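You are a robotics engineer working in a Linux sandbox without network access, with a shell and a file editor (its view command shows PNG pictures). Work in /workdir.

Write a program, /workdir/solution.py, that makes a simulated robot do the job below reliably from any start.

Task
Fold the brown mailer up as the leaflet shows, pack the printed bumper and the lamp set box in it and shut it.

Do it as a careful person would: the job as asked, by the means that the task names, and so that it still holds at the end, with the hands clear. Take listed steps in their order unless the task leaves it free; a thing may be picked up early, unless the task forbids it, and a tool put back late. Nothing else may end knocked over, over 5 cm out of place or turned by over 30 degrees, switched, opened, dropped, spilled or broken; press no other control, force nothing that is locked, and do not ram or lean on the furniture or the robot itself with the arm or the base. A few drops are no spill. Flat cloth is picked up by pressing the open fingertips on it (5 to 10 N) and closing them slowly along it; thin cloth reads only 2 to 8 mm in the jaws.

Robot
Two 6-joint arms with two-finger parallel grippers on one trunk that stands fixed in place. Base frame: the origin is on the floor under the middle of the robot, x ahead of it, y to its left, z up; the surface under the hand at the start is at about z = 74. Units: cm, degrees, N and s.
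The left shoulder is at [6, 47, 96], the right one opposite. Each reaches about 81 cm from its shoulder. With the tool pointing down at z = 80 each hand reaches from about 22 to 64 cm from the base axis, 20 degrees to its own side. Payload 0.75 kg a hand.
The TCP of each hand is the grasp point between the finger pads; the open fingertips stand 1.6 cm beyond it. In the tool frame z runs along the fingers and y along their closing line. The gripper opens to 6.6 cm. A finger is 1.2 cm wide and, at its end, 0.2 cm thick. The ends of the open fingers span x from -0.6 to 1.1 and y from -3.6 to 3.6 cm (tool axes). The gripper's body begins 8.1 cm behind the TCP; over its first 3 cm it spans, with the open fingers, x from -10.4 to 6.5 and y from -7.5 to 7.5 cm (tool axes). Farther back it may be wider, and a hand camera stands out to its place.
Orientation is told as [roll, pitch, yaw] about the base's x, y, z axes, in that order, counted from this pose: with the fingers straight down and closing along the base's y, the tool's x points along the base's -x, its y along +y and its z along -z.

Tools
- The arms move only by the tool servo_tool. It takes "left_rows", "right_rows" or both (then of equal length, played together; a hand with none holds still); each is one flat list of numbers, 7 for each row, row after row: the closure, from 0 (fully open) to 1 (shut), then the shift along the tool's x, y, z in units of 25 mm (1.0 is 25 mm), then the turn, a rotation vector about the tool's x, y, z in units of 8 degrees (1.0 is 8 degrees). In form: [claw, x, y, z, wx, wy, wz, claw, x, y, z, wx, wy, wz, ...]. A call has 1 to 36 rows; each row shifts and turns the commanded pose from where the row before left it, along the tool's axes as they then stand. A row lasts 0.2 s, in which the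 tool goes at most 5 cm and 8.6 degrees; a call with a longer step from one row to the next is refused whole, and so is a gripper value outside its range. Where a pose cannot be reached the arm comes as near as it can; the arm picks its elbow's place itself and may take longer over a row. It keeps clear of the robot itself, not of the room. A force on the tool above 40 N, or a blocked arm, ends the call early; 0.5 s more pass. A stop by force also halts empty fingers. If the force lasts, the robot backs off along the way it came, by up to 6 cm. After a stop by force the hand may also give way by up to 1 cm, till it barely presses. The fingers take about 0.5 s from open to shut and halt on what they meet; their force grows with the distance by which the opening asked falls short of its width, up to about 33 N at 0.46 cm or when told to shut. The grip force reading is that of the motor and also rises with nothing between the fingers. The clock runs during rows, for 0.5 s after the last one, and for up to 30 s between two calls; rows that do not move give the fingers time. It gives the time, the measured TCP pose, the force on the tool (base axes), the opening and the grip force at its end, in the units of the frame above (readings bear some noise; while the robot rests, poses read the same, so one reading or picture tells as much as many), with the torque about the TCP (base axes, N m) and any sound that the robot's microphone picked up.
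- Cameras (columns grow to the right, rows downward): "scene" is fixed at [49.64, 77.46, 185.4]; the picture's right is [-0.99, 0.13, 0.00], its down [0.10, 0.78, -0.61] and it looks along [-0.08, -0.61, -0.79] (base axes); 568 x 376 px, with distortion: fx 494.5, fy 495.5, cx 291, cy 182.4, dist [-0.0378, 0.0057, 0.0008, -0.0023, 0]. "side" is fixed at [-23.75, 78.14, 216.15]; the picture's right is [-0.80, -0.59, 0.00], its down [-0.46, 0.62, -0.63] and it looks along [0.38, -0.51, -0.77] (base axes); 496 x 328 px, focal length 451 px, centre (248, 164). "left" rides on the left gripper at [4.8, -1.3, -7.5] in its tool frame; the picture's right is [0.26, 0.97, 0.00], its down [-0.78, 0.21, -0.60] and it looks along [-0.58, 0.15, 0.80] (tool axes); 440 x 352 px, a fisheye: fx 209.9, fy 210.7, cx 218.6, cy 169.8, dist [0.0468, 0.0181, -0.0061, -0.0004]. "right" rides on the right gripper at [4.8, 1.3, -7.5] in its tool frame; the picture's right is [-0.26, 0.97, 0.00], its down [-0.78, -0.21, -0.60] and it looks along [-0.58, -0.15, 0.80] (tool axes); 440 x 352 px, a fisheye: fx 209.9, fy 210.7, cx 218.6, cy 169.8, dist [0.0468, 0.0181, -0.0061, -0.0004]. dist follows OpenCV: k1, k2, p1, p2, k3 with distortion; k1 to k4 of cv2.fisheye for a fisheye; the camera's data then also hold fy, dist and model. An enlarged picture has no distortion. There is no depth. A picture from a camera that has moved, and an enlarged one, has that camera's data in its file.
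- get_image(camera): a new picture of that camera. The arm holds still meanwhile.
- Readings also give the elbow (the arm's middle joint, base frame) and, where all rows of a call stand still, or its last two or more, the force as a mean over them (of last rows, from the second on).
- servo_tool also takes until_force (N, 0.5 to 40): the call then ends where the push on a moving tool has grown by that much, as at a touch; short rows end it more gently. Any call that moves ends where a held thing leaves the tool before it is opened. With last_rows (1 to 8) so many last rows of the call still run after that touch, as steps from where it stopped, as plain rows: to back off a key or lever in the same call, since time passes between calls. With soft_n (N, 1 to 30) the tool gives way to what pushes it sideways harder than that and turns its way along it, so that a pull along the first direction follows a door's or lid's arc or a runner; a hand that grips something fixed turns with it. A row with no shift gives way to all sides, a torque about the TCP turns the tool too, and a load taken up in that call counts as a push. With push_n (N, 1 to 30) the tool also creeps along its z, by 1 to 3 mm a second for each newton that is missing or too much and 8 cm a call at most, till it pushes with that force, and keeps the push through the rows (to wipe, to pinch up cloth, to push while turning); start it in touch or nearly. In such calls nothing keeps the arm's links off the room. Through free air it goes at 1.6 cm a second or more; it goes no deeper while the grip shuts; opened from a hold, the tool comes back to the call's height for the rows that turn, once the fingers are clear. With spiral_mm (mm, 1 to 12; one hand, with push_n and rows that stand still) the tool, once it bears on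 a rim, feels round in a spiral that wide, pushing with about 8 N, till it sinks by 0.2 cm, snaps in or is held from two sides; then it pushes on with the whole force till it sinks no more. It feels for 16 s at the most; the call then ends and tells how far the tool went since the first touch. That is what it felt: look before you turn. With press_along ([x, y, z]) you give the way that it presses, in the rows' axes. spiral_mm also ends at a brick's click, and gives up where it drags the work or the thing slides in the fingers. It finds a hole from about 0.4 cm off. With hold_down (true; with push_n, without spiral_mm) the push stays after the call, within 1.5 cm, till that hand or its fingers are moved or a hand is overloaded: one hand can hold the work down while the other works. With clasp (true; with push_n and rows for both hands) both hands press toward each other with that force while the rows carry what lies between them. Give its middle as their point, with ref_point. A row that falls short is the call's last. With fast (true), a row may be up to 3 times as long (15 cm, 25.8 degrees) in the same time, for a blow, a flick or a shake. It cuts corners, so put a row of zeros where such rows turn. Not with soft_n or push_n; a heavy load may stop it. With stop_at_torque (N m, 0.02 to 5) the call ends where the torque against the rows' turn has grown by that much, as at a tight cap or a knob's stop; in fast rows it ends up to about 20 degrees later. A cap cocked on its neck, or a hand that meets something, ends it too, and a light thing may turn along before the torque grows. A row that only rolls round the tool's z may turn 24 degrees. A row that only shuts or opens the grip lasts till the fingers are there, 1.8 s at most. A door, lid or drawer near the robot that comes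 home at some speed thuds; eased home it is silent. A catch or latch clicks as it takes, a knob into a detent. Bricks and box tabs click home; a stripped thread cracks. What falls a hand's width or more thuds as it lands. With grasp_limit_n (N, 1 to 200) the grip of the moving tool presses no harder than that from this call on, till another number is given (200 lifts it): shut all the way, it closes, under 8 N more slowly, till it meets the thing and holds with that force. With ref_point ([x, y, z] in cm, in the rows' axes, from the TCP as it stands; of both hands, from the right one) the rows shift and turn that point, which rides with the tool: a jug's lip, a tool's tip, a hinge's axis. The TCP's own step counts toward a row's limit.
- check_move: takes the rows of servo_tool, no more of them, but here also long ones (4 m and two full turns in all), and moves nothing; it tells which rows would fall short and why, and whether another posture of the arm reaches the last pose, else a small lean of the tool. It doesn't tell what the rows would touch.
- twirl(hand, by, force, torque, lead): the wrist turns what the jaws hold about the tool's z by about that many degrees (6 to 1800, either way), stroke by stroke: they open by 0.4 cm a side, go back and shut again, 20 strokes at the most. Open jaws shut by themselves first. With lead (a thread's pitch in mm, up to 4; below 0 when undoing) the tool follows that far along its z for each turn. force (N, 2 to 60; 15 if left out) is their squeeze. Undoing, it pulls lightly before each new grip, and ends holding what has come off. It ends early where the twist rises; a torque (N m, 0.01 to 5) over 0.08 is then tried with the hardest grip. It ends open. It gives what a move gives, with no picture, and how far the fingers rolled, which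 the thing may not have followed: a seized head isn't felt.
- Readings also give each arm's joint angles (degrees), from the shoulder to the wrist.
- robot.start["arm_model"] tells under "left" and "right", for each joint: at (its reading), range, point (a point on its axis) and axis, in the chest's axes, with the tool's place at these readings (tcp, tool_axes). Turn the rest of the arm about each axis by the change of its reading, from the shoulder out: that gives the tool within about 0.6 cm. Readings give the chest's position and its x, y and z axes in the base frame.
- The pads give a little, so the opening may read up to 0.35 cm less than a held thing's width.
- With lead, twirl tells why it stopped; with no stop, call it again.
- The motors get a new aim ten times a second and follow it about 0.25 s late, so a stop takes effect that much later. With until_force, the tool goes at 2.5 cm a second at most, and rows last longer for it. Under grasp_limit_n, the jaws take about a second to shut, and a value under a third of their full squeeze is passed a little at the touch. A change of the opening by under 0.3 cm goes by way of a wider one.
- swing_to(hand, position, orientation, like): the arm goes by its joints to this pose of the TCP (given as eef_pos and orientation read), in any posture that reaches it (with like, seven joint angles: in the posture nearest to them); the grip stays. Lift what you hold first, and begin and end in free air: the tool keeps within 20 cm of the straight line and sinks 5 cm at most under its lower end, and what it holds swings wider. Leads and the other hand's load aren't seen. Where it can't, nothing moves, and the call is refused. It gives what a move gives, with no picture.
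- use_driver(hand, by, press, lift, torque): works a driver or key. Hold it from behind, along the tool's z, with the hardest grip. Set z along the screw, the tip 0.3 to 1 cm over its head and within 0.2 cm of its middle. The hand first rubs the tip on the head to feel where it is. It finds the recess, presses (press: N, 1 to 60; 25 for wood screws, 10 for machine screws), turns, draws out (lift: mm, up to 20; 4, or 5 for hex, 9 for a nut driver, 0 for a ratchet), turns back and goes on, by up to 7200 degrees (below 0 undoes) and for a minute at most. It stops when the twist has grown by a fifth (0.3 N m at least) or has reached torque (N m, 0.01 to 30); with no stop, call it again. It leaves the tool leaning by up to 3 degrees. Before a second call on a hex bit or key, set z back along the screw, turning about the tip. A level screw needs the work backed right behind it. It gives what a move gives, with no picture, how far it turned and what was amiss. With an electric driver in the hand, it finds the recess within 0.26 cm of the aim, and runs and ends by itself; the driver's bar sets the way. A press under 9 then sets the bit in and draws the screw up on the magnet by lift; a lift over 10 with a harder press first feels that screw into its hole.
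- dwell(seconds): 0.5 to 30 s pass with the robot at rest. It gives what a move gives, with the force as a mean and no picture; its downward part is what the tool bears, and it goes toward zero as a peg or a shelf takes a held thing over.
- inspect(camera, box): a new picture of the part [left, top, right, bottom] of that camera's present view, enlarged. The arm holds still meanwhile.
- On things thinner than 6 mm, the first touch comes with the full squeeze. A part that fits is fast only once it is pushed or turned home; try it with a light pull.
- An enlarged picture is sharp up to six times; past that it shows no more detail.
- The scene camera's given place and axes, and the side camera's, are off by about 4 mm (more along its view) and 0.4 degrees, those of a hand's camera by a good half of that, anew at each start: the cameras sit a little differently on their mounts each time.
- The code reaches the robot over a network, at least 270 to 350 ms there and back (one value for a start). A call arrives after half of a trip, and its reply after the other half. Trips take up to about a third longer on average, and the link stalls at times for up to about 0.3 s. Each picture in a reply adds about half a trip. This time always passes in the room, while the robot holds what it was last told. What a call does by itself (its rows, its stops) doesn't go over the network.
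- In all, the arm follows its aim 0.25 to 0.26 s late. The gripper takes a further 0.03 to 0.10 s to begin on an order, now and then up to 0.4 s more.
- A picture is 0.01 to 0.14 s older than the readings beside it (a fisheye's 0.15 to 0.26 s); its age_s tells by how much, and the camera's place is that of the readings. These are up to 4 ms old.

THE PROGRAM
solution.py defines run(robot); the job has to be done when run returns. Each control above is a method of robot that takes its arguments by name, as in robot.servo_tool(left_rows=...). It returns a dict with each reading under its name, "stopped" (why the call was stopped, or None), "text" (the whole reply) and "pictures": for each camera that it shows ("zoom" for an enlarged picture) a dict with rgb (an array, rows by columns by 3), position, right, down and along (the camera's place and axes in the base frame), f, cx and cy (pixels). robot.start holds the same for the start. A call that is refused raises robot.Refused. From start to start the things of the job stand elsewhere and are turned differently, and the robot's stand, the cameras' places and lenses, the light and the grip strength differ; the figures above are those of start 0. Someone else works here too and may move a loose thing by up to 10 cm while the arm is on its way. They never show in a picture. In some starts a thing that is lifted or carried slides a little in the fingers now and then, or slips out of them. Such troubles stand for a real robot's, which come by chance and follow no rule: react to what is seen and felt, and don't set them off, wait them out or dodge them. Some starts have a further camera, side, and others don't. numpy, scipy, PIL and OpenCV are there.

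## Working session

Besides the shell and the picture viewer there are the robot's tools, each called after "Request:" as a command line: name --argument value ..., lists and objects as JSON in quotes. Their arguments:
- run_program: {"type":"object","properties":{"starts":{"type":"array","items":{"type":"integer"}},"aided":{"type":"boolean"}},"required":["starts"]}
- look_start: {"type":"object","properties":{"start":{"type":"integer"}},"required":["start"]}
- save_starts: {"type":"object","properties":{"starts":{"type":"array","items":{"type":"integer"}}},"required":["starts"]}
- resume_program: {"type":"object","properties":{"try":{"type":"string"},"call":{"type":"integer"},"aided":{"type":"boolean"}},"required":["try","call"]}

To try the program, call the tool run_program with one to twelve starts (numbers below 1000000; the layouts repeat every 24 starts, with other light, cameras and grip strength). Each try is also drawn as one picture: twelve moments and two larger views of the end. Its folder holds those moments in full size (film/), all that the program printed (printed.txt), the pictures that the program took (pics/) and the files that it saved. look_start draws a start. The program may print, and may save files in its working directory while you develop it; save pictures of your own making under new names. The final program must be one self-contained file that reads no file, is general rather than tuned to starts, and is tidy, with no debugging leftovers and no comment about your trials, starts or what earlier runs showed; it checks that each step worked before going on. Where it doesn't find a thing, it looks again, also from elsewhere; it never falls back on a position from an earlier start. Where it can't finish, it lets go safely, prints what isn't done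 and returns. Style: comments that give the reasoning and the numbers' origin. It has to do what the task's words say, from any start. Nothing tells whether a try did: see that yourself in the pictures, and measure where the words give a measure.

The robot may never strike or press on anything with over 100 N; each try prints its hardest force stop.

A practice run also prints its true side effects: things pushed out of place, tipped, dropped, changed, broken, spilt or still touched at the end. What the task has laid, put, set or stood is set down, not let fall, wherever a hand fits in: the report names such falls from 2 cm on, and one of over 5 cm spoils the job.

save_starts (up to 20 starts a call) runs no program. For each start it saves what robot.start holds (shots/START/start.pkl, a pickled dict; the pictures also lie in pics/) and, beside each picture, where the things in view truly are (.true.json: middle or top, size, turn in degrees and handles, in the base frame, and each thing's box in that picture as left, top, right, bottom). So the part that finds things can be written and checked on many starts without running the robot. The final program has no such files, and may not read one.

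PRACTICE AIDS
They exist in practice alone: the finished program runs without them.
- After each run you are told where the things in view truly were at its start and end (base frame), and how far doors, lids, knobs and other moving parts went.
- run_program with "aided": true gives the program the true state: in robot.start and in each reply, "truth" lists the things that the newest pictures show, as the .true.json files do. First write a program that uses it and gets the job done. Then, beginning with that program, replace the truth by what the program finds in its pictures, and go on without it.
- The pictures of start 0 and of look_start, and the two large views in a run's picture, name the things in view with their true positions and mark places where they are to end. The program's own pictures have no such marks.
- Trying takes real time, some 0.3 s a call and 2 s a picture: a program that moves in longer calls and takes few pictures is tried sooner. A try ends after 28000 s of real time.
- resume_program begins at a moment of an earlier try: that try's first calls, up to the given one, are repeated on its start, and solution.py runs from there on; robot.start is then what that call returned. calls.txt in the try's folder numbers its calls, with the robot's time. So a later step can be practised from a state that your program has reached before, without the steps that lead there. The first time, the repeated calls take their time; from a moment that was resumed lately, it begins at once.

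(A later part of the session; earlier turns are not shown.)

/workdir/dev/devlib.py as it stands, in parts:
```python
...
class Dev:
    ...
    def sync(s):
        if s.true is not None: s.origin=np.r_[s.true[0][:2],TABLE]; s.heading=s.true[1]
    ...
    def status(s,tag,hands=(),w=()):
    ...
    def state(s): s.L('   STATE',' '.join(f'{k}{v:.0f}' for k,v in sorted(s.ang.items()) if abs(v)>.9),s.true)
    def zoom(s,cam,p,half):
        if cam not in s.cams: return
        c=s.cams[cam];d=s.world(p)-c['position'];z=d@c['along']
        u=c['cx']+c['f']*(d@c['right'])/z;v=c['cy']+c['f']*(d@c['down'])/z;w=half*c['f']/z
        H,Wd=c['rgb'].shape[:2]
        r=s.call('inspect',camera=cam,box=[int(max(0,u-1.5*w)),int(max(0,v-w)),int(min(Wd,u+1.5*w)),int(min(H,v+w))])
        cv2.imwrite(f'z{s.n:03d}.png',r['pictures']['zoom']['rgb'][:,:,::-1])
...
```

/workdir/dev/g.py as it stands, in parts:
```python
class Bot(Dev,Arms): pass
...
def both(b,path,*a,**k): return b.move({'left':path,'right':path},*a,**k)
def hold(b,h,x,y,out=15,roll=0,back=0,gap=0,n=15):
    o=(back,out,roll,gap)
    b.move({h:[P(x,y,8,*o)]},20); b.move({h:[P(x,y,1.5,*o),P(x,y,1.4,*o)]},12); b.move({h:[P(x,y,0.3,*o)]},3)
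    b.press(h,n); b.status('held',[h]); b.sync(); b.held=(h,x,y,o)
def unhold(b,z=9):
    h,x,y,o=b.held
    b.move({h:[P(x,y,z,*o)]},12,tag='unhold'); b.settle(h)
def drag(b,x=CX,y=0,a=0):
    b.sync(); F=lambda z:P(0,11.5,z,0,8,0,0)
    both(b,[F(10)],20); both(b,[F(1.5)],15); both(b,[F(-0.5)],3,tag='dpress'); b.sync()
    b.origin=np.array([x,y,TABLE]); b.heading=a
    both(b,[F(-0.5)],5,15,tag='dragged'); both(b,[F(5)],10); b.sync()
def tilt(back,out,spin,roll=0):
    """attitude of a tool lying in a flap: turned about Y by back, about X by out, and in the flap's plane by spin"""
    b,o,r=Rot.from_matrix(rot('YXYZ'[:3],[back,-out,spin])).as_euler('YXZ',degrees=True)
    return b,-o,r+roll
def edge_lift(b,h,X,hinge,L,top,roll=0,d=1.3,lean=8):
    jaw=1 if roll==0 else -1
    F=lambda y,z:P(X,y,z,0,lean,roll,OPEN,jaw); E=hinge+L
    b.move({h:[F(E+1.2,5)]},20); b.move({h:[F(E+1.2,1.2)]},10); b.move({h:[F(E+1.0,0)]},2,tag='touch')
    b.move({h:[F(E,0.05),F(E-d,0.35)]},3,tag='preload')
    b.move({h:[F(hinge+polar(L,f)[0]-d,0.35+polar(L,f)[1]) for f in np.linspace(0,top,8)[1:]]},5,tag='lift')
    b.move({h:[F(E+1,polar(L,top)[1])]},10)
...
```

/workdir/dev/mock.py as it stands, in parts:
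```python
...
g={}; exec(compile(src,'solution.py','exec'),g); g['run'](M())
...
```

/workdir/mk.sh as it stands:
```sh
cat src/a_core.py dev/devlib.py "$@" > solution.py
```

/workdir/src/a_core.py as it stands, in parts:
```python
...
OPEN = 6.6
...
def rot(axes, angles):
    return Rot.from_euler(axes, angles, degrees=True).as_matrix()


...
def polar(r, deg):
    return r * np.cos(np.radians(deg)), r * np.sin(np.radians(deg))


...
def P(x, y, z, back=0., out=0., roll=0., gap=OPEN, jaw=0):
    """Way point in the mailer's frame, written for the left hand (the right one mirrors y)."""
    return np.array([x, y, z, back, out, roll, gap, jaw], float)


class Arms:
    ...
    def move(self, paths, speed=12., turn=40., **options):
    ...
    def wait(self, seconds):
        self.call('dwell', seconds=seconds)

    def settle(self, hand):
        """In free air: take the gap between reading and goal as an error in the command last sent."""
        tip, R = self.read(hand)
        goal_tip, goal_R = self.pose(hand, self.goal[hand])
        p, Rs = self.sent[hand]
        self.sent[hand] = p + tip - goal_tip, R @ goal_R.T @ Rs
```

View /tmp/a.png

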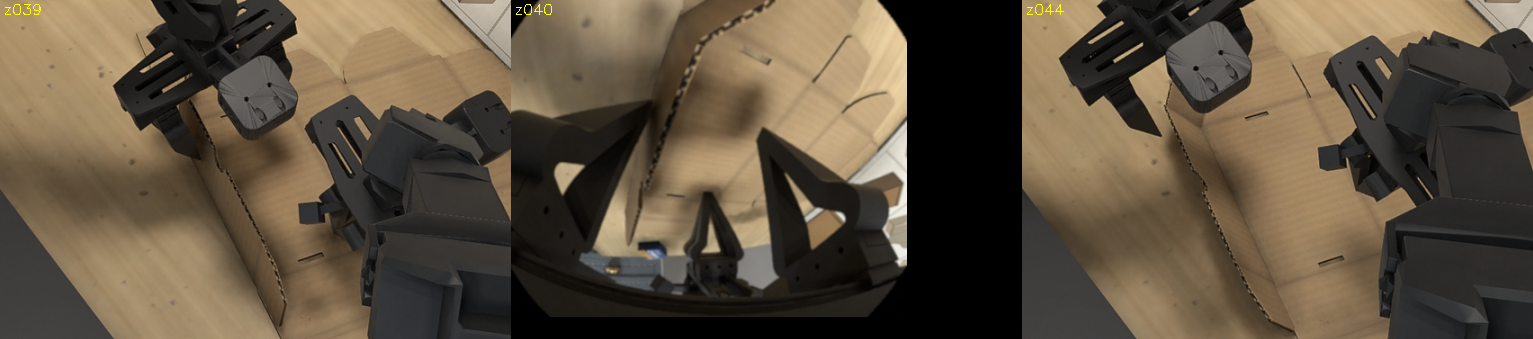

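```bash
cd /workdir
cat > dev/f6.py <<'EOF'
def wallpt(e,th,r,y,n=0):
    u,z=rot('Z',th)[:2,:2]@[r,n]; return e*(5.15+u),y,z+0.15
def front(b):
    h,o='left','right'; spin=-20; TH=68
    both(b,[P(0,13,10,0,10,0,0)],20)
    hold(b,o,-4,5,out=18,n=17)
    edge_lift(b,h,-7.5,8.5,4.65,45)
    F=lambda y,z,out,gap,sp=spin:P(-7.7,y,z,*tilt(0,out,sp),gap,1)
    b.move({h:[F(14.2,0.6,15,OPEN,0),F(12.3,0.7,20,OPEN,0),F(11,1.6,20,5,spin/2),F(9.7,2.2,20,3),F(9.45,2.2,20,0.3),F(9.3,2.2,20,0)]},6,tag='pinch')
    G=lambda th:P(*wallpt(-1,th,2.55,9.3,2.05),*tilt(th,20,spin),0)
    b.move({h:[G(t) for t in np.arange(5,41,5)]},5,25,tag='raise')
    unhold(b,11)
    W=lambda th,r,gap,y=3:P(*wallpt(-1,th,r,y),th-90,15,-90,gap)
    b.move({o:[P(-5,8,13,-10,15,-60,3)]},15)
    b.move({h:[G(t) for t in np.linspace(45,TH,5)]},5,25,tag='raise'); b.sync()
    b.move({o:[W(TH,10,4)]},15); b.settle(o)
    b.move({o:[W(TH,3.9,4)]},8,tag='straddle'); b.move({o:[W(TH,3.9,0),W(TH,3.9,0)]},tag='pinch wall')
    A=lambda f,rho,r=3.3:P(*wallpt(-1,TH,r,8.5+polar(rho,f)[0],polar(rho,f)[1]),*tilt(TH-8,20,spin),3,-1)
    b.move({h:[A(72,2.3,2.6),A(60,2.8),A(30,3),A(0,3.2),A(-20,3.2),A(-40,3.2)]},6,tag='flatten')
    b.move({h:[A(0,3.2),A(30,5,6),P(4,12,14,15,20,0,0)]},12,tag='flat')
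    b.zoom('scene',(0,0,3),16)
    hold(b,h,7,4,back=12,out=22,n=15)
    def Bl(be):
        tw=TH+be*0.6; x,z=polar(10.3,be); u,v=polar(3.9,tw)
        return P(5.15-x-u,3,0.15+z+v,tw-90,15,-90,0)
    for bs in((5,10,15,20,25,30),(35,40,45,50,55,60)): b.move({o:[Bl(t) for t in bs]},6,tag='baselift')
    b.zoom('scene',(0,0,3),16)
    b.move({h:[P(11,10,8,12,22,0,0),P(12,20,14,0,22,0,0)]},12,tag='unhold'); b.settle(h)
    b.move({o:[Bl(t) for t in(50,40,30,20,10,0)]},8,tag='lowered')
    for ths in((75,85,95,105),(115,125),(135,140),(144,)): b.move({o:[W(t,3.9,0) for t in ths]},6,25,tag='over')
    b.zoom('scene',(0,0,3),16)
    b.wait(25); b.status('held')
    b.move({o:[W(t,3.9,0) for t in(135,125,115,105,95,88)]},6,25,tag='back')
    b.move({o:[W(88,3.9,3),W(88,10,3)]},8,tag='free')
def run(robot):
    b=Bot(robot); drag(b); front(b); b.state(); b.zoom('scene',(0,0,3),16)
EOF
sh mk.sh dev/g.py dev/f6.py; CX=36.5 python3 dev/mock.py
```

```text
39 over   IK r d59.1 [41, 61, 37, 38, 87, -51] [43, 72, 53, 44, 100, -45]
40 over   IK r d60.1 [40, 78, 26, 47, 106, -41] [40, 78, 26, 47, 106, -41]; TB 1.2 rrail; rrail~B 1.0
43 back   IK r d59.0 [41, 35, 38, 10, 39, -53] [58, 71, 93, 43, 99, -40]
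```

```bash
cd /workdir; ls; cat src/a_core.py
```

```text
dev
last.sh
mk.sh
pics
runs
shots
solution.py
src
start0
import numpy as np
import cv2
from scipy.spatial.transform import Rotation as Rot

SIDE = {'left': 1, 'right': -1}
OTHER = {'left': 'right', 'right': 'left'}
TABLE = 74.0
OPEN = 6.6
DOWN = np.diag([-1., 1., -1.])
TIP = np.array([0.25, 0., 1.6])
UPPER, FORE, HAND = 30.59, 30.0, 19.97
PLAY = np.array([0.22, 1.15, 0.5, 0.3, 0.35, 0.3])
SAG = np.array([0., -0.2, 0., 0., 0., 0.])


def rot(axes, angles):
    return Rot.from_euler(axes, angles, degrees=True).as_matrix()


def unit(v):
    return np.asarray(v, float) / np.linalg.norm(v)


def angle_of(R):
    return np.degrees(Rot.from_matrix(R).magnitude())


def polar(r, deg):
    return r * np.cos(np.radians(deg)), r * np.sin(np.radians(deg))


def ik(hand, tip, R):
    s = SIDE[hand]
    w = tip - R @ TIP - HAND * R[:, 2] - [6., 47. * s, 96.]
    azimuth, far = np.arctan2(w[1], w[0]), np.linalg.norm(w)
    d = min(far, UPPER + FORE - 1e-3)
    line = np.arctan2(np.hypot(w[0], w[1]), w[2])
    upper = line - np.arccos((UPPER**2 + d**2 - FORE**2) / (2 * UPPER * d))
    fore = line + np.arccos((FORE**2 + d**2 - UPPER**2) / (2 * FORE * d))
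    wrist = Rot.from_matrix(Rot.from_euler('ZY', [azimuth, fore]).as_matrix().T @ R).as_euler('ZYZ', degrees=True)
    shoulder = np.degrees(upper) - 11.31
    return np.array([-s * np.degrees(azimuth), shoulder, np.degrees(fore) - shoulder, -s * wrist[0], wrist[1], -s * wrist[2]]), far


def fk(hand, q):
    s = SIDE[hand]
    azimuth, upper, fore = np.radians([-s * q[0], q[1] + 11.31, q[1] + q[2]])
    out = UPPER * np.sin(upper) + FORE * np.sin(fore)
    wrist = np.array([6 + out * np.cos(azimuth), 47 * s + out * np.sin(azimuth), 96 + UPPER * np.cos(upper) + FORE * np.cos(fore)])
    R = Rot.from_euler('ZY', [azimuth, fore]).as_matrix() @ rot('ZYZ', [-s * q[3], q[4], -s * q[5]])
    return wrist + HAND * R[:, 2] + R @ TIP, R


def attitude(hand, heading, back, out, roll):
    s = SIDE[hand]
    return rot('ZYX', [heading, back, -s * out]) @ rot('Z', s * roll) @ DOWN


def P(x, y, z, back=0., out=0., roll=0., gap=OPEN, jaw=0):
    """Way point in the mailer's frame, written for the left hand (the right one mirrors y)."""
    return np.array([x, y, z, back, out, roll, gap, jaw], float)


class Arms:
    def __init__(self, robot):
        self.robot, self.reply = robot, robot.start
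        self.origin, self.heading = np.array([35., 0., TABLE]), 0.
        self.goal, self.sent, self.slack, self.trim = {}, {}, {}, {}
        for hand in SIDE:
            self.goal[hand] = np.r_[np.zeros(7), self.reply[hand + '_width']]
            self.trim[hand] = np.zeros(3)
            self.restart(hand)

    def call(self, name, **args):
        self.reply = getattr(self.robot, name)(**args)
        return self.reply

    def read(self, hand):
        R = rot('xyz', self.reply[hand + '_orientation']) @ DOWN
        return np.array(self.reply[hand + '_eef_pos']) + R @ TIP, R

    def restart(self, hand):
        tip, R = self.sent[hand] = self.read(hand)
        s, g = SIDE[hand], self.goal[hand]
        back, out, roll = Rot.from_matrix(rot('Z', -g[3]) @ R @ DOWN).as_euler('YXZ', degrees=True)
        self.goal[hand] = np.r_[tip, g[3], back, -s * out, (s * roll - g[6] + 180) % 360 - 180 + g[6], g[7]]
        self.slack[hand] = np.zeros(6)

    def world(self, p):
        return self.origin + rot('Z', self.heading) @ np.asarray(p, float)

    def local(self, p):
        return rot('Z', -self.heading) @ (np.asarray(p, float) - self.origin)

    def resolve(self, hand, p):
        s = SIDE[hand]
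        R = attitude(hand, self.heading, *p[3:6])
        tip = self.world([p[0], s * p[1], p[2]]) - s * p[7] * p[6] / 2 * R[:, 1]
        return np.r_[tip, self.heading, p[3:7]]

    def pose(self, hand, g):
        return g[:3], attitude(hand, *g[3:7])

    def move(self, paths, speed=12., turn=40., **options):
        legs = max(len(p) for p in paths.values())
        steps = {h: [] for h in paths}
        at = {h: self.goal[h] for h in paths}
        for i in range(legs):
            to = {h: self.resolve(h, p[min(i, len(p) - 1)]) for h, p in paths.items()}
            n = int(np.ceil(max(max(np.linalg.norm((to[h] - at[h])[:3]) / speed, np.linalg.norm((to[h] - at[h])[3:7]) / turn,
                                    abs(to[h][7] - at[h][7]) / 10, 0.2) for h in paths) / 0.2 - 1e-6))
            for h in paths:
                steps[h] += [at[h] + (to[h] - at[h]) * (j + 1) / n for j in range(n)]
            at = to
        return self.follow(steps, **options)

    def follow(self, steps, **options):
        rows = {h: [] for h in steps}
        joints = {h: ik(h, *self.pose(h, self.goal[h]))[0] for h in steps}
        for i in range(len(next(iter(steps.values())))):
            aim = {}
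            for h in steps:
                tip, R = self.pose(h, steps[h][i])
                q = ik(h, tip + self.trim[h], R)[0]
                q0 = ik(h, tip, R)[0]
                self.slack[h] = np.clip(self.slack[h] + (q0 - joints[h]) / 0.08, -1, 1)
                joints[h], aim[h] = q0, fk(h, q + self.slack[h] * PLAY + SAG)
            n = int(np.ceil(max(max(np.linalg.norm(aim[h][0] - self.sent[h][0]) / 4.6, angle_of(self.sent[h][1].T @ aim[h][1]) / 8.4, 1) for h in steps)))
            for h in steps:
                (p0, R0), (p1, R1) = self.sent[h], aim[h]
                twist = Rot.from_matrix(R0.T @ R1).as_rotvec() / n
                for j in range(1, n + 1):
                    p, R = self.sent[h]
                    pn, Rn = p0 + (p1 - p0) * j / n, R0 @ Rot.from_rotvec(twist * j).as_matrix()
                    shift = R.T @ (pn - Rn @ TIP - p + R @ TIP)
                    rows[h].append([float(np.clip(1 - steps[h][i][7] / OPEN, 0, 1)), *(shift / 2.5), *(np.degrees(twist) / 8)])
                    self.sent[h] = pn, Rn
                self.goal[h] = steps[h][i]
        for i in range(0, len(next(iter(rows.values()))), 36):
            reply = self.call('servo_tool', **{h + '_rows': [float(v) for row in rows[h][i:i + 36] for v in row] for h in rows}, **options)
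            if reply['stopped'] or 'short' in reply['text']:
                for h in SIDE:
                    self.restart(h)
                return False
        return True

    def press(self, hand, newton, rows=8):
        along = self.sent[hand][1].T @ [0., 0., -1.]
        claw = float(np.clip(1 - self.goal[hand][7] / OPEN, 0, 1))
        reply = self.call('servo_tool', **{hand + '_rows': [claw, 0, 0, 0, 0, 0, 0] * rows}, push_n=newton,
                          press_along=[float(v) for v in along], hold_down=True)
        return not reply['stopped']

    def wait(self, seconds):
        self.call('dwell', seconds=seconds)

    def settle(self, hand):
        """In free air: take the gap between reading and goal as an error in the command last sent."""
        tip, R = self.read(hand)
        goal_tip, goal_R = self.pose(hand, self.goal[hand])
        p, Rs = self.sent[hand]
        self.sent[hand] = p + tip - goal_tip, R @ goal_R.T @ Rs
```

```bash
cd /workdir; cat dev/devlib.py; cat dev/g.py; cat dev/f6.py; cat dev/mock.py; cat mk.sh last.sh
```

```text
# ---------------------------------------------------------------- dev only
from scipy.spatial import cKDTree
import sys
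SHORT={'front wall':'F','back wall':'B','lid':'lid','tuck flap':'tuck'}
for s_ in('left','right'):
    for a_,b_ in(('front ear','fe'),('back ear','be'),('outer wall','o'),('wall top','t'),('inner wall','i'),('lid wing','w')): SHORT[s_+' '+a_]=s_[0].upper()+b_
def _grid(xs,ys,ds,st=1.2):
    g=[np.linspace(a,b,max(2,int(np.ceil(abs(b-a)/st))+1)) for a,b in(xs,ys,ds)]
    G=np.stack(np.meshgrid(*g,indexing='ij'),-1); m=np.ones(G.shape[:3],bool); m[1:-1,1:-1,1:-1]=0
    return G[m]*[1,1,-1]
BODYP={'rail':np.r_[_grid((-2.2,2.0),(-7.5,7.5),(9,11.5)),_grid((-3.3,3.3),(-3.5,3.5),(9,11.5))],'cam':_grid((4.1,6.5),(-2.5,2.5),(8.7,11)),
       'big':np.r_[_grid((-10.9,-6.5),(-2.5,2.5),(10.5,15.5)),_grid((-6.5,-3),(-2,2),(13,15.5))],'wrist':_grid((-3,3),(-3,3),(11.5,23),1.5)}
def hand_pts(h,tip,R,gap):
    o={k:tip+v@R.T for k,v in BODYP.items()}
    f=[(x,s*(gap/2+y),-d) for d in np.arange(3,9.1,1) for s in(1,-1) for x in np.linspace(-min(3,.55+.38*d),min(3,.55+.28*d),4) for y in(.087*d,min(2.6,.2+.43*d))]
    o['fing']=tip+np.array(f)@R.T
    q,_=ik(h,tip,R); az,up=np.radians([-SIDE[h]*q[0],q[1]+11.31]); E=np.array([6,47*SIDE[h],96])+UPPER*np.array([np.sin(up)*np.cos(az),np.sin(up)*np.sin(az),np.cos(up)])
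    W=tip-R@TIP-HAND*R[:,2]; u=unit(W-E); a=unit(np.cross(u,[0,0,1])); c=np.cross(u,a)
    o['arm']=np.array([E+(W-E)*t+2.8*(a*np.cos(k)+c*np.sin(k)) for t in np.linspace(0,1,12) for k in np.arange(6)*1.047])
    return o
def panel_pts(A):
    g=lambda k:A.get(k,0.)
    def rect(T,x0,x1,y0,y1,keep=None):
        p=_grid((x0,x1),(y0,y1),(0,0),0.9)
        if keep: p=p[keep(p)]
        return p@T[0].T+T[1]
    def hinge(T,ax,pt,a):
        R=Rot.from_rotvec(np.radians(a)*np.array(ax,float)).as_matrix(); pt=np.array(pt,float); return T[0]@R,T[0]@(pt-R@pt)+T[1]
    I=(np.eye(3),np.array([0,0,.15])); F=hinge(I,(0,1,0),(-5.15,0,0),g('F')); B=hinge(I,(0,-1,0),(5.15,0,0),g('B')); L=hinge(B,(0,-1,0),(10.93,0,0),g('lid')); K=hinge(L,(0,-1,0),(20.9,0,0),g('tuck'))
    o={'F':rect(F,-10.92,-5.15,-8.5,8.5),'B':rect(B,5.15,10.93,-8.5,8.5),'lid':rect(L,10.93,20.9,-7.7,7.7),'tuck':rect(K,20.9,26,-7.5,7.5)}
    for n,s in(('L',1),('R',-1)):
        o[n+'fe']=rect(hinge(F,(s,0,0),(0,8.5*s,0),g(n+'fe')),-10.7,-5.5,8.5*s,13*s); o[n+'be']=rect(hinge(B,(s,0,0),(0,8.5*s,0),g(n+'be')),5.5,10.7,8.5*s,13*s)
        o[n+'w']=rect(hinge(L,(s,0,0),(0,7.7*s,0),g(n+'w')),11.2,20.5,7.7*s,12*s,lambda p:abs(p[:,1])-7.7<(p[:,0]-11)*.9)
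        O=hinge(I,(s,0,0),(0,8.82*s,0),g(n+'o')); T=hinge(O,(s,0,0),(0,14.63*s,0),g(n+'t')); N=hinge(T,(s,0,0),(0,15.31*s,0),g(n+'i'))
        o[n+'o']=rect(O,-5.15,5.15,8.82*s,14.63*s); o[n+'i']=rect(N,-4.9,4.9,15.31*s,20.9*s)
    return o
class Dev:
    """mixin: logs, truth, clearance"""
    def __init__(s,robot):
        s.log=open('log.txt','a'); s.ang={}; s.n=0; s.true=None; s.items={}; s.tag=''; s.quiet=False; s.warn=[]; s.shown={}
        s.cams=dict(robot.start.get('pictures',{})); super().__init__(robot); s.take(robot.start)
    def L(s,*a): print(*a,file=s.log,flush=True)
    def take(s,r):
        tr=r.get('truth',[])
        if isinstance(tr,dict): tr=tr['things']
        for t in tr:
            n=t['name'].replace('brown mailer ','')
            if n in SHORT: s.ang[SHORT[n]]=t['now']
            elif t['name']=='brown mailer': s.true=(np.array(t['centre']),(t['yaw']+90+180)%360-180,t['tilt'])
            else: s.items[n]=t
    def sync(s):
        if s.true is not None: s.origin=np.r_[s.true[0][:2],TABLE]; s.heading=s.true[1]
    def call(s,name,**k):
        r=super().call(name,**k); s.n+=1; s.take(r)
        if r.get('stopped') or 'short' in r.get('text',''): s.L('   STOP',s.n,r.get('stopped'),[l[:200] for l in r['text'].split('\n') if 'short' in l])
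        for l in r.get('text','').split('\n'):
            if 'sound' in l or 'click' in l: s.L('   SOUND',s.n,l[:100])
        return r
    def follow(s,steps,tag='',**k):
        w=[]; N=len(next(iter(steps.values()))); hh=(99,''); tb=(99,'')
        for h in steps:
            Q=[ik(h,*s.pose(h,g)) for g in steps[h]]; q=np.array([x[0] for x in Q]); d=max(x[1] for x in Q)
            if d>59.8 or abs(q[:,5]).max()>168 or abs(q[:,3]).max()>168 or q[:,1].max()>68 or q[:,4].min()<8 or q[:,4].max()>122 or q[:,2].max()>165: w.append(f'IK {h[0]} d{d:.1f} {q.min(0).round().astype(int).tolist()} {q.max(0).round().astype(int).tolist()}')
        for i in sorted(set(range(0,N,2))|{N-1}):
            Pn={}
            for h in SIDE:
                g=steps[h][i] if h in steps else s.goal[h]; Pn[h]=hand_pts(h,*s.pose(h,g),g[7])
            nm={h:np.concatenate([[k_]*len(v) for k_,v in Pn[h].items()]) for h in SIDE}; A={h:np.vstack(list(Pn[h].values())) for h in SIDE}
            d,j=cKDTree(A['left']).query(A['right'],distance_upper_bound=4); m=d.argmin()
            if d[m]<hh[0]: hh=(d[m],f"{nm['left'][j[m]]}/{nm['right'][m]}@{i}/{N}")
            for h in steps:
                m=A[h][:,2].argmin()
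                if nm[h][m]!='fing' and A[h][m,2]-TABLE<tb[0]: tb=(A[h][m,2]-TABLE,h[0]+nm[h][m])
        if hh[0]<2.2: w.append(f'HH {hh[0]:.1f} {hh[1]}')
        if tb[0]<1.5: w.append(f'TB {tb[0]:.1f} {tb[1]}')
        ok=super().follow(steps,**k)
        if s.true is not None:
            pp=panel_pts(s.ang); Rb=rot('Z',s.true[1]); ob=np.r_[s.true[0][:2],TABLE]
            for h in SIDE:
                for k_,v in hand_pts(h,*s.read(h),s.goal[h][7]).items():
                    if k_=='fing': continue
                    t=cKDTree((v-ob)@Rb); d=min((t.query(p,distance_upper_bound=3)[0].min(),n) for n,p in pp.items())
                    if d[0]<1.0: w.append(f'{h[0]}{k_}~{d[1]} {d[0]:.1f}')
        if tag or w or not ok: s.status(tag,list(steps),w)
        return ok
    def status(s,tag,hands=(),w=()):
        r=s.reply; t=f"{s.n} {tag}"; f=lambda v,n=1:','.join(f'{x:.{n}f}' for x in v)
        for h in hands:
            p,R=s.read(h); Z=rot('Z',-s.heading)
            t+=f" |{h[0]} {f(s.local(p))} e{f(Z@(p-s.goal[h][:3]))} F{f(Z@r[h+'_contact_force'],0)} w{r[h+'_width']:.1f}"
        if s.true is not None:
            t+=f" |box {f(s.local(s.true[0])[:2])} {s.true[1]-s.heading:.0f}"+(f" t{s.true[2]}" if s.true[2] else '')
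            t+=''.join(f' {k}{v:.0f}' for k,v in sorted(s.ang.items()) if abs(v-s.shown.get(k,0))>1.4)
            s.shown.update({k:v for k,v in s.ang.items() if abs(v-s.shown.get(k,0))>1.4})
        s.L(t+(' !! '+'; '.join(w) if w else ''))
    def state(s): s.L('   STATE',' '.join(f'{k}{v:.0f}' for k,v in sorted(s.ang.items()) if abs(v)>.9),s.true)
    def zoom(s,cam,p,half):
        if cam not in s.cams: return
        c=s.cams[cam];d=s.world(p)-c['position'];z=d@c['along']
        u=c['cx']+c['f']*(d@c['right'])/z;v=c['cy']+c['f']*(d@c['down'])/z;w=half*c['f']/z
        H,Wd=c['rgb'].shape[:2]
        r=s.call('inspect',camera=cam,box=[int(max(0,u-1.5*w)),int(max(0,v-w)),int(min(Wd,u+1.5*w)),int(min(H,v+w))])
        cv2.imwrite(f'z{s.n:03d}.png',r['pictures']['zoom']['rgb'][:,:,::-1])
    def pic(s,cam):
        r=s.call('get_image',camera=cam); cv2.imwrite(f'z{s.n:03d}.png',r['pictures'][cam]['rgb'][:,:,::-1])
class Bot(Dev,Arms): pass
CX=35.5
def both(b,path,*a,**k): return b.move({'left':path,'right':path},*a,**k)
def hold(b,h,x,y,out=15,roll=0,back=0,gap=0,n=15):
    o=(back,out,roll,gap)
    b.move({h:[P(x,y,8,*o)]},20); b.move({h:[P(x,y,1.5,*o),P(x,y,1.4,*o)]},12); b.move({h:[P(x,y,0.3,*o)]},3)
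    b.press(h,n); b.status('held',[h]); b.sync(); b.held=(h,x,y,o)
def unhold(b,z=9):
    h,x,y,o=b.held
    b.move({h:[P(x,y,z,*o)]},12,tag='unhold'); b.settle(h)
def drag(b,x=CX,y=0,a=0):
    b.sync(); F=lambda z:P(0,11.5,z,0,8,0,0)
    both(b,[F(10)],20); both(b,[F(1.5)],15); both(b,[F(-0.5)],3,tag='dpress'); b.sync()
    b.origin=np.array([x,y,TABLE]); b.heading=a
    both(b,[F(-0.5)],5,15,tag='dragged'); both(b,[F(5)],10); b.sync()
def tilt(back,out,spin,roll=0):
    """attitude of a tool lying in a flap: turned about Y by back, about X by out, and in the flap's plane by spin"""
    b,o,r=Rot.from_matrix(rot('YXYZ'[:3],[back,-out,spin])).as_euler('YXZ',degrees=True)
    return b,-o,r+roll
def edge_lift(b,h,X,hinge,L,top,roll=0,d=1.3,lean=8):
    jaw=1 if roll==0 else -1
    F=lambda y,z:P(X,y,z,0,lean,roll,OPEN,jaw); E=hinge+L
    b.move({h:[F(E+1.2,5)]},20); b.move({h:[F(E+1.2,1.2)]},10); b.move({h:[F(E+1.0,0)]},2,tag='touch')
    b.move({h:[F(E,0.05),F(E-d,0.35)]},3,tag='preload')
    b.move({h:[F(hinge+polar(L,f)[0]-d,0.35+polar(L,f)[1]) for f in np.linspace(0,top,8)[1:]]},5,tag='lift')
    b.move({h:[F(E+1,polar(L,top)[1])]},10)
def ear_raise(b,h,e,spin,top,out1):
    X=7.6*e
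    F=lambda y,z,out,gap,sp=spin:P(X,y,z,*tilt(0,out,sp),gap,1)
    b.move({h:[F(14.2,0.6,15,OPEN,0),F(12.3,0.7,20,OPEN,0),F(11,1.6,20,5,spin/2),F(9.7,2.2,20,3)]},6,tag='up')
    b.move({h:[F(9.45,2.2,20,0.3),F(9.3,2.2,20,0)]},6,tag='pinch')
    path=[]
    for k in np.linspace(0,1,13)[1:]:
        out=20+(out1-20)*max(0,(k-.3)/.7); y,n=polar(2.2,90-out)
        u,z=rot('Z',top*k)[:2,:2]@[abs(X)-5.15,n]
        path.append(P(e*(5.15+u),8.5+y,z+0.15,*tilt(-e*top*k,out,spin),0))
    for i in(0,4,8): b.move({h:path[i:i+4]},5,25,tag='raise')
    p=path[-1].copy(); p[6]=3; q=p.copy(); q[:3]-=attitude('left',0,*p[3:6])[:,2]*6
    b.move({h:[p,p,q]},8,tag='free')
def wallpt(e,th,r,y,n=0):
    u,z=rot('Z',th)[:2,:2]@[r,n]; return e*(5.15+u),y,z+0.15
def front(b):
    h,o='left','right'; spin=-20; TH=68
    both(b,[P(0,13,10,0,10,0,0)],20)
    hold(b,o,-4,5,out=18,n=17)
    edge_lift(b,h,-7.5,8.5,4.65,45)
    F=lambda y,z,out,gap,sp=spin:P(-7.7,y,z,*tilt(0,out,sp),gap,1)
    b.move({h:[F(14.2,0.6,15,OPEN,0),F(12.3,0.7,20,OPEN,0),F(11,1.6,20,5,spin/2),F(9.7,2.2,20,3),F(9.45,2.2,20,0.3),F(9.3,2.2,20,0)]},6,tag='pinch')
    G=lambda th:P(*wallpt(-1,th,2.55,9.3,2.05),*tilt(th,20,spin),0)
    b.move({h:[G(t) for t in np.arange(5,41,5)]},5,25,tag='raise')
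    unhold(b,11)
    W=lambda th,r,gap,y=3:P(*wallpt(-1,th,r,y),th-90,15,-90,gap)
    b.move({o:[P(-5,8,13,-10,15,-60,3)]},15)
    b.move({h:[G(t) for t in np.linspace(45,TH,5)]},5,25,tag='raise'); b.sync()
    b.move({o:[W(TH,10,4)]},15); b.settle(o)
    b.move({o:[W(TH,3.9,4)]},8,tag='straddle'); b.move({o:[W(TH,3.9,0),W(TH,3.9,0)]},tag='pinch wall')
    A=lambda f,rho,r=3.3:P(*wallpt(-1,TH,r,8.5+polar(rho,f)[0],polar(rho,f)[1]),*tilt(TH-8,20,spin),3,-1)
    b.move({h:[A(72,2.3,2.6),A(60,2.8),A(30,3),A(0,3.2),A(-20,3.2),A(-40,3.2)]},6,tag='flatten')
    b.move({h:[A(0,3.2),A(30,5,6),P(4,12,14,15,20,0,0)]},12,tag='flat')
    b.zoom('scene',(0,0,3),16)
    hold(b,h,7,4,back=12,out=22,n=15)
    def Bl(be):
        tw=TH+be*0.6; x,z=polar(10.3,be); u,v=polar(3.9,tw)
        return P(5.15-x-u,3,0.15+z+v,tw-90,15,-90,0)
    for bs in((5,10,15,20,25,30),(35,40,45,50,55,60)): b.move({o:[Bl(t) for t in bs]},6,tag='baselift')
    b.zoom('scene',(0,0,3),16)
    b.move({h:[P(11,10,8,12,22,0,0),P(12,20,14,0,22,0,0)]},12,tag='unhold'); b.settle(h)
    b.move({o:[Bl(t) for t in(50,40,30,20,10,0)]},8,tag='lowered')
    for ths in((75,85,95,105),(115,125),(135,140),(144,)): b.move({o:[W(t,3.9,0) for t in ths]},6,25,tag='over')
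    b.zoom('scene',(0,0,3),16)
    b.wait(25); b.status('held')
    b.move({o:[W(t,3.9,0) for t in(135,125,115,105,95,88)]},6,25,tag='back')
    b.move({o:[W(88,3.9,3),W(88,10,3)]},8,tag='free')
def run(robot):
    b=Bot(robot); drag(b); front(b); b.state(); b.zoom('scene',(0,0,3),16)
# kinematic stand-in: python3 dev/mock.py [start]  (runs solution.py, perfect arms, box fixed)
import sys,os,pickle,json,glob,numpy as np
from scipy.spatial.transform import Rotation as Rot
n=sys.argv[1] if len(sys.argv)>1 else '6'
st=pickle.load(open(f'/workdir/shots/{n}/start.pkl','rb')); D=np.diag([-1.,1,-1])
class M:
    Refused=RuntimeError
    def __init__(s):
        s.start=st; s.r={k:v for k,v in st.items() if k!='pictures'}; s.r['truth']=[{'name':'brown mailer','centre':[float(os.environ.get('CX',36)),0,74.1],'yaw':-90,'tilt':0}]; st['truth']=s.r['truth']; s.r['text']=''; s.r['stopped']=None; s.t=0
    def servo_tool(s,**k):
        for h in('left','right'):
            if h+'_rows' not in k: continue
            p=np.array(s.r[h+'_eef_pos'],float); R=Rot.from_euler('xyz',s.r[h+'_orientation'],degrees=True).as_matrix()@D
            rows=np.array(k[h+'_rows']).reshape(-1,7); assert len(rows)<=36
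            for w in rows:
                assert np.linalg.norm(w[1:4])<=2.0 and np.linalg.norm(w[4:])<=1.075,w
                p=p+R@w[1:4]*2.5; R=R@Rot.from_rotvec(np.radians(w[4:]*8)).as_matrix()
            s.r[h+'_eef_pos']=p; s.r[h+'_orientation']=Rot.from_matrix(R@D).as_euler('xyz',degrees=True); s.r[h+'_width']=6.6*(1-w[0])
        return dict(s.r)
    def dwell(s,**k): return dict(s.r)
    def swing_to(s,hand,position,orientation,**k): s.r[hand+'_eef_pos']=position; s.r[hand+'_orientation']=orientation; return dict(s.r)
    def get_image(s,camera): return dict(s.r,pictures=st['pictures'])
    def inspect(s,camera,box): return dict(s.r,pictures={'zoom':st['pictures']['scene']})
src=open('/workdir/solution.py').read(); os.makedirs('/tmp/mock',exist_ok=True); os.chdir('/tmp/mock')
for f in glob.glob('*'): os.remove(f)
g={}; exec(compile(src,'solution.py','exec'),g); g['run'](M())
for l in open('log.txt'):
    if '!!' in l: print(l.split('|')[0],l.split('!!')[1],end='')
cat src/a_core.py dev/devlib.py "$@" > solution.py
d=$(ls -d runs/* | tail -1); cat $d/log.txt | tail -${3:-80}; tail -5 $d/printed.txt; python3 dev/mont.py /tmp/a.png ${1:-3} ${2:-0.8} "$d/z*.png"
```

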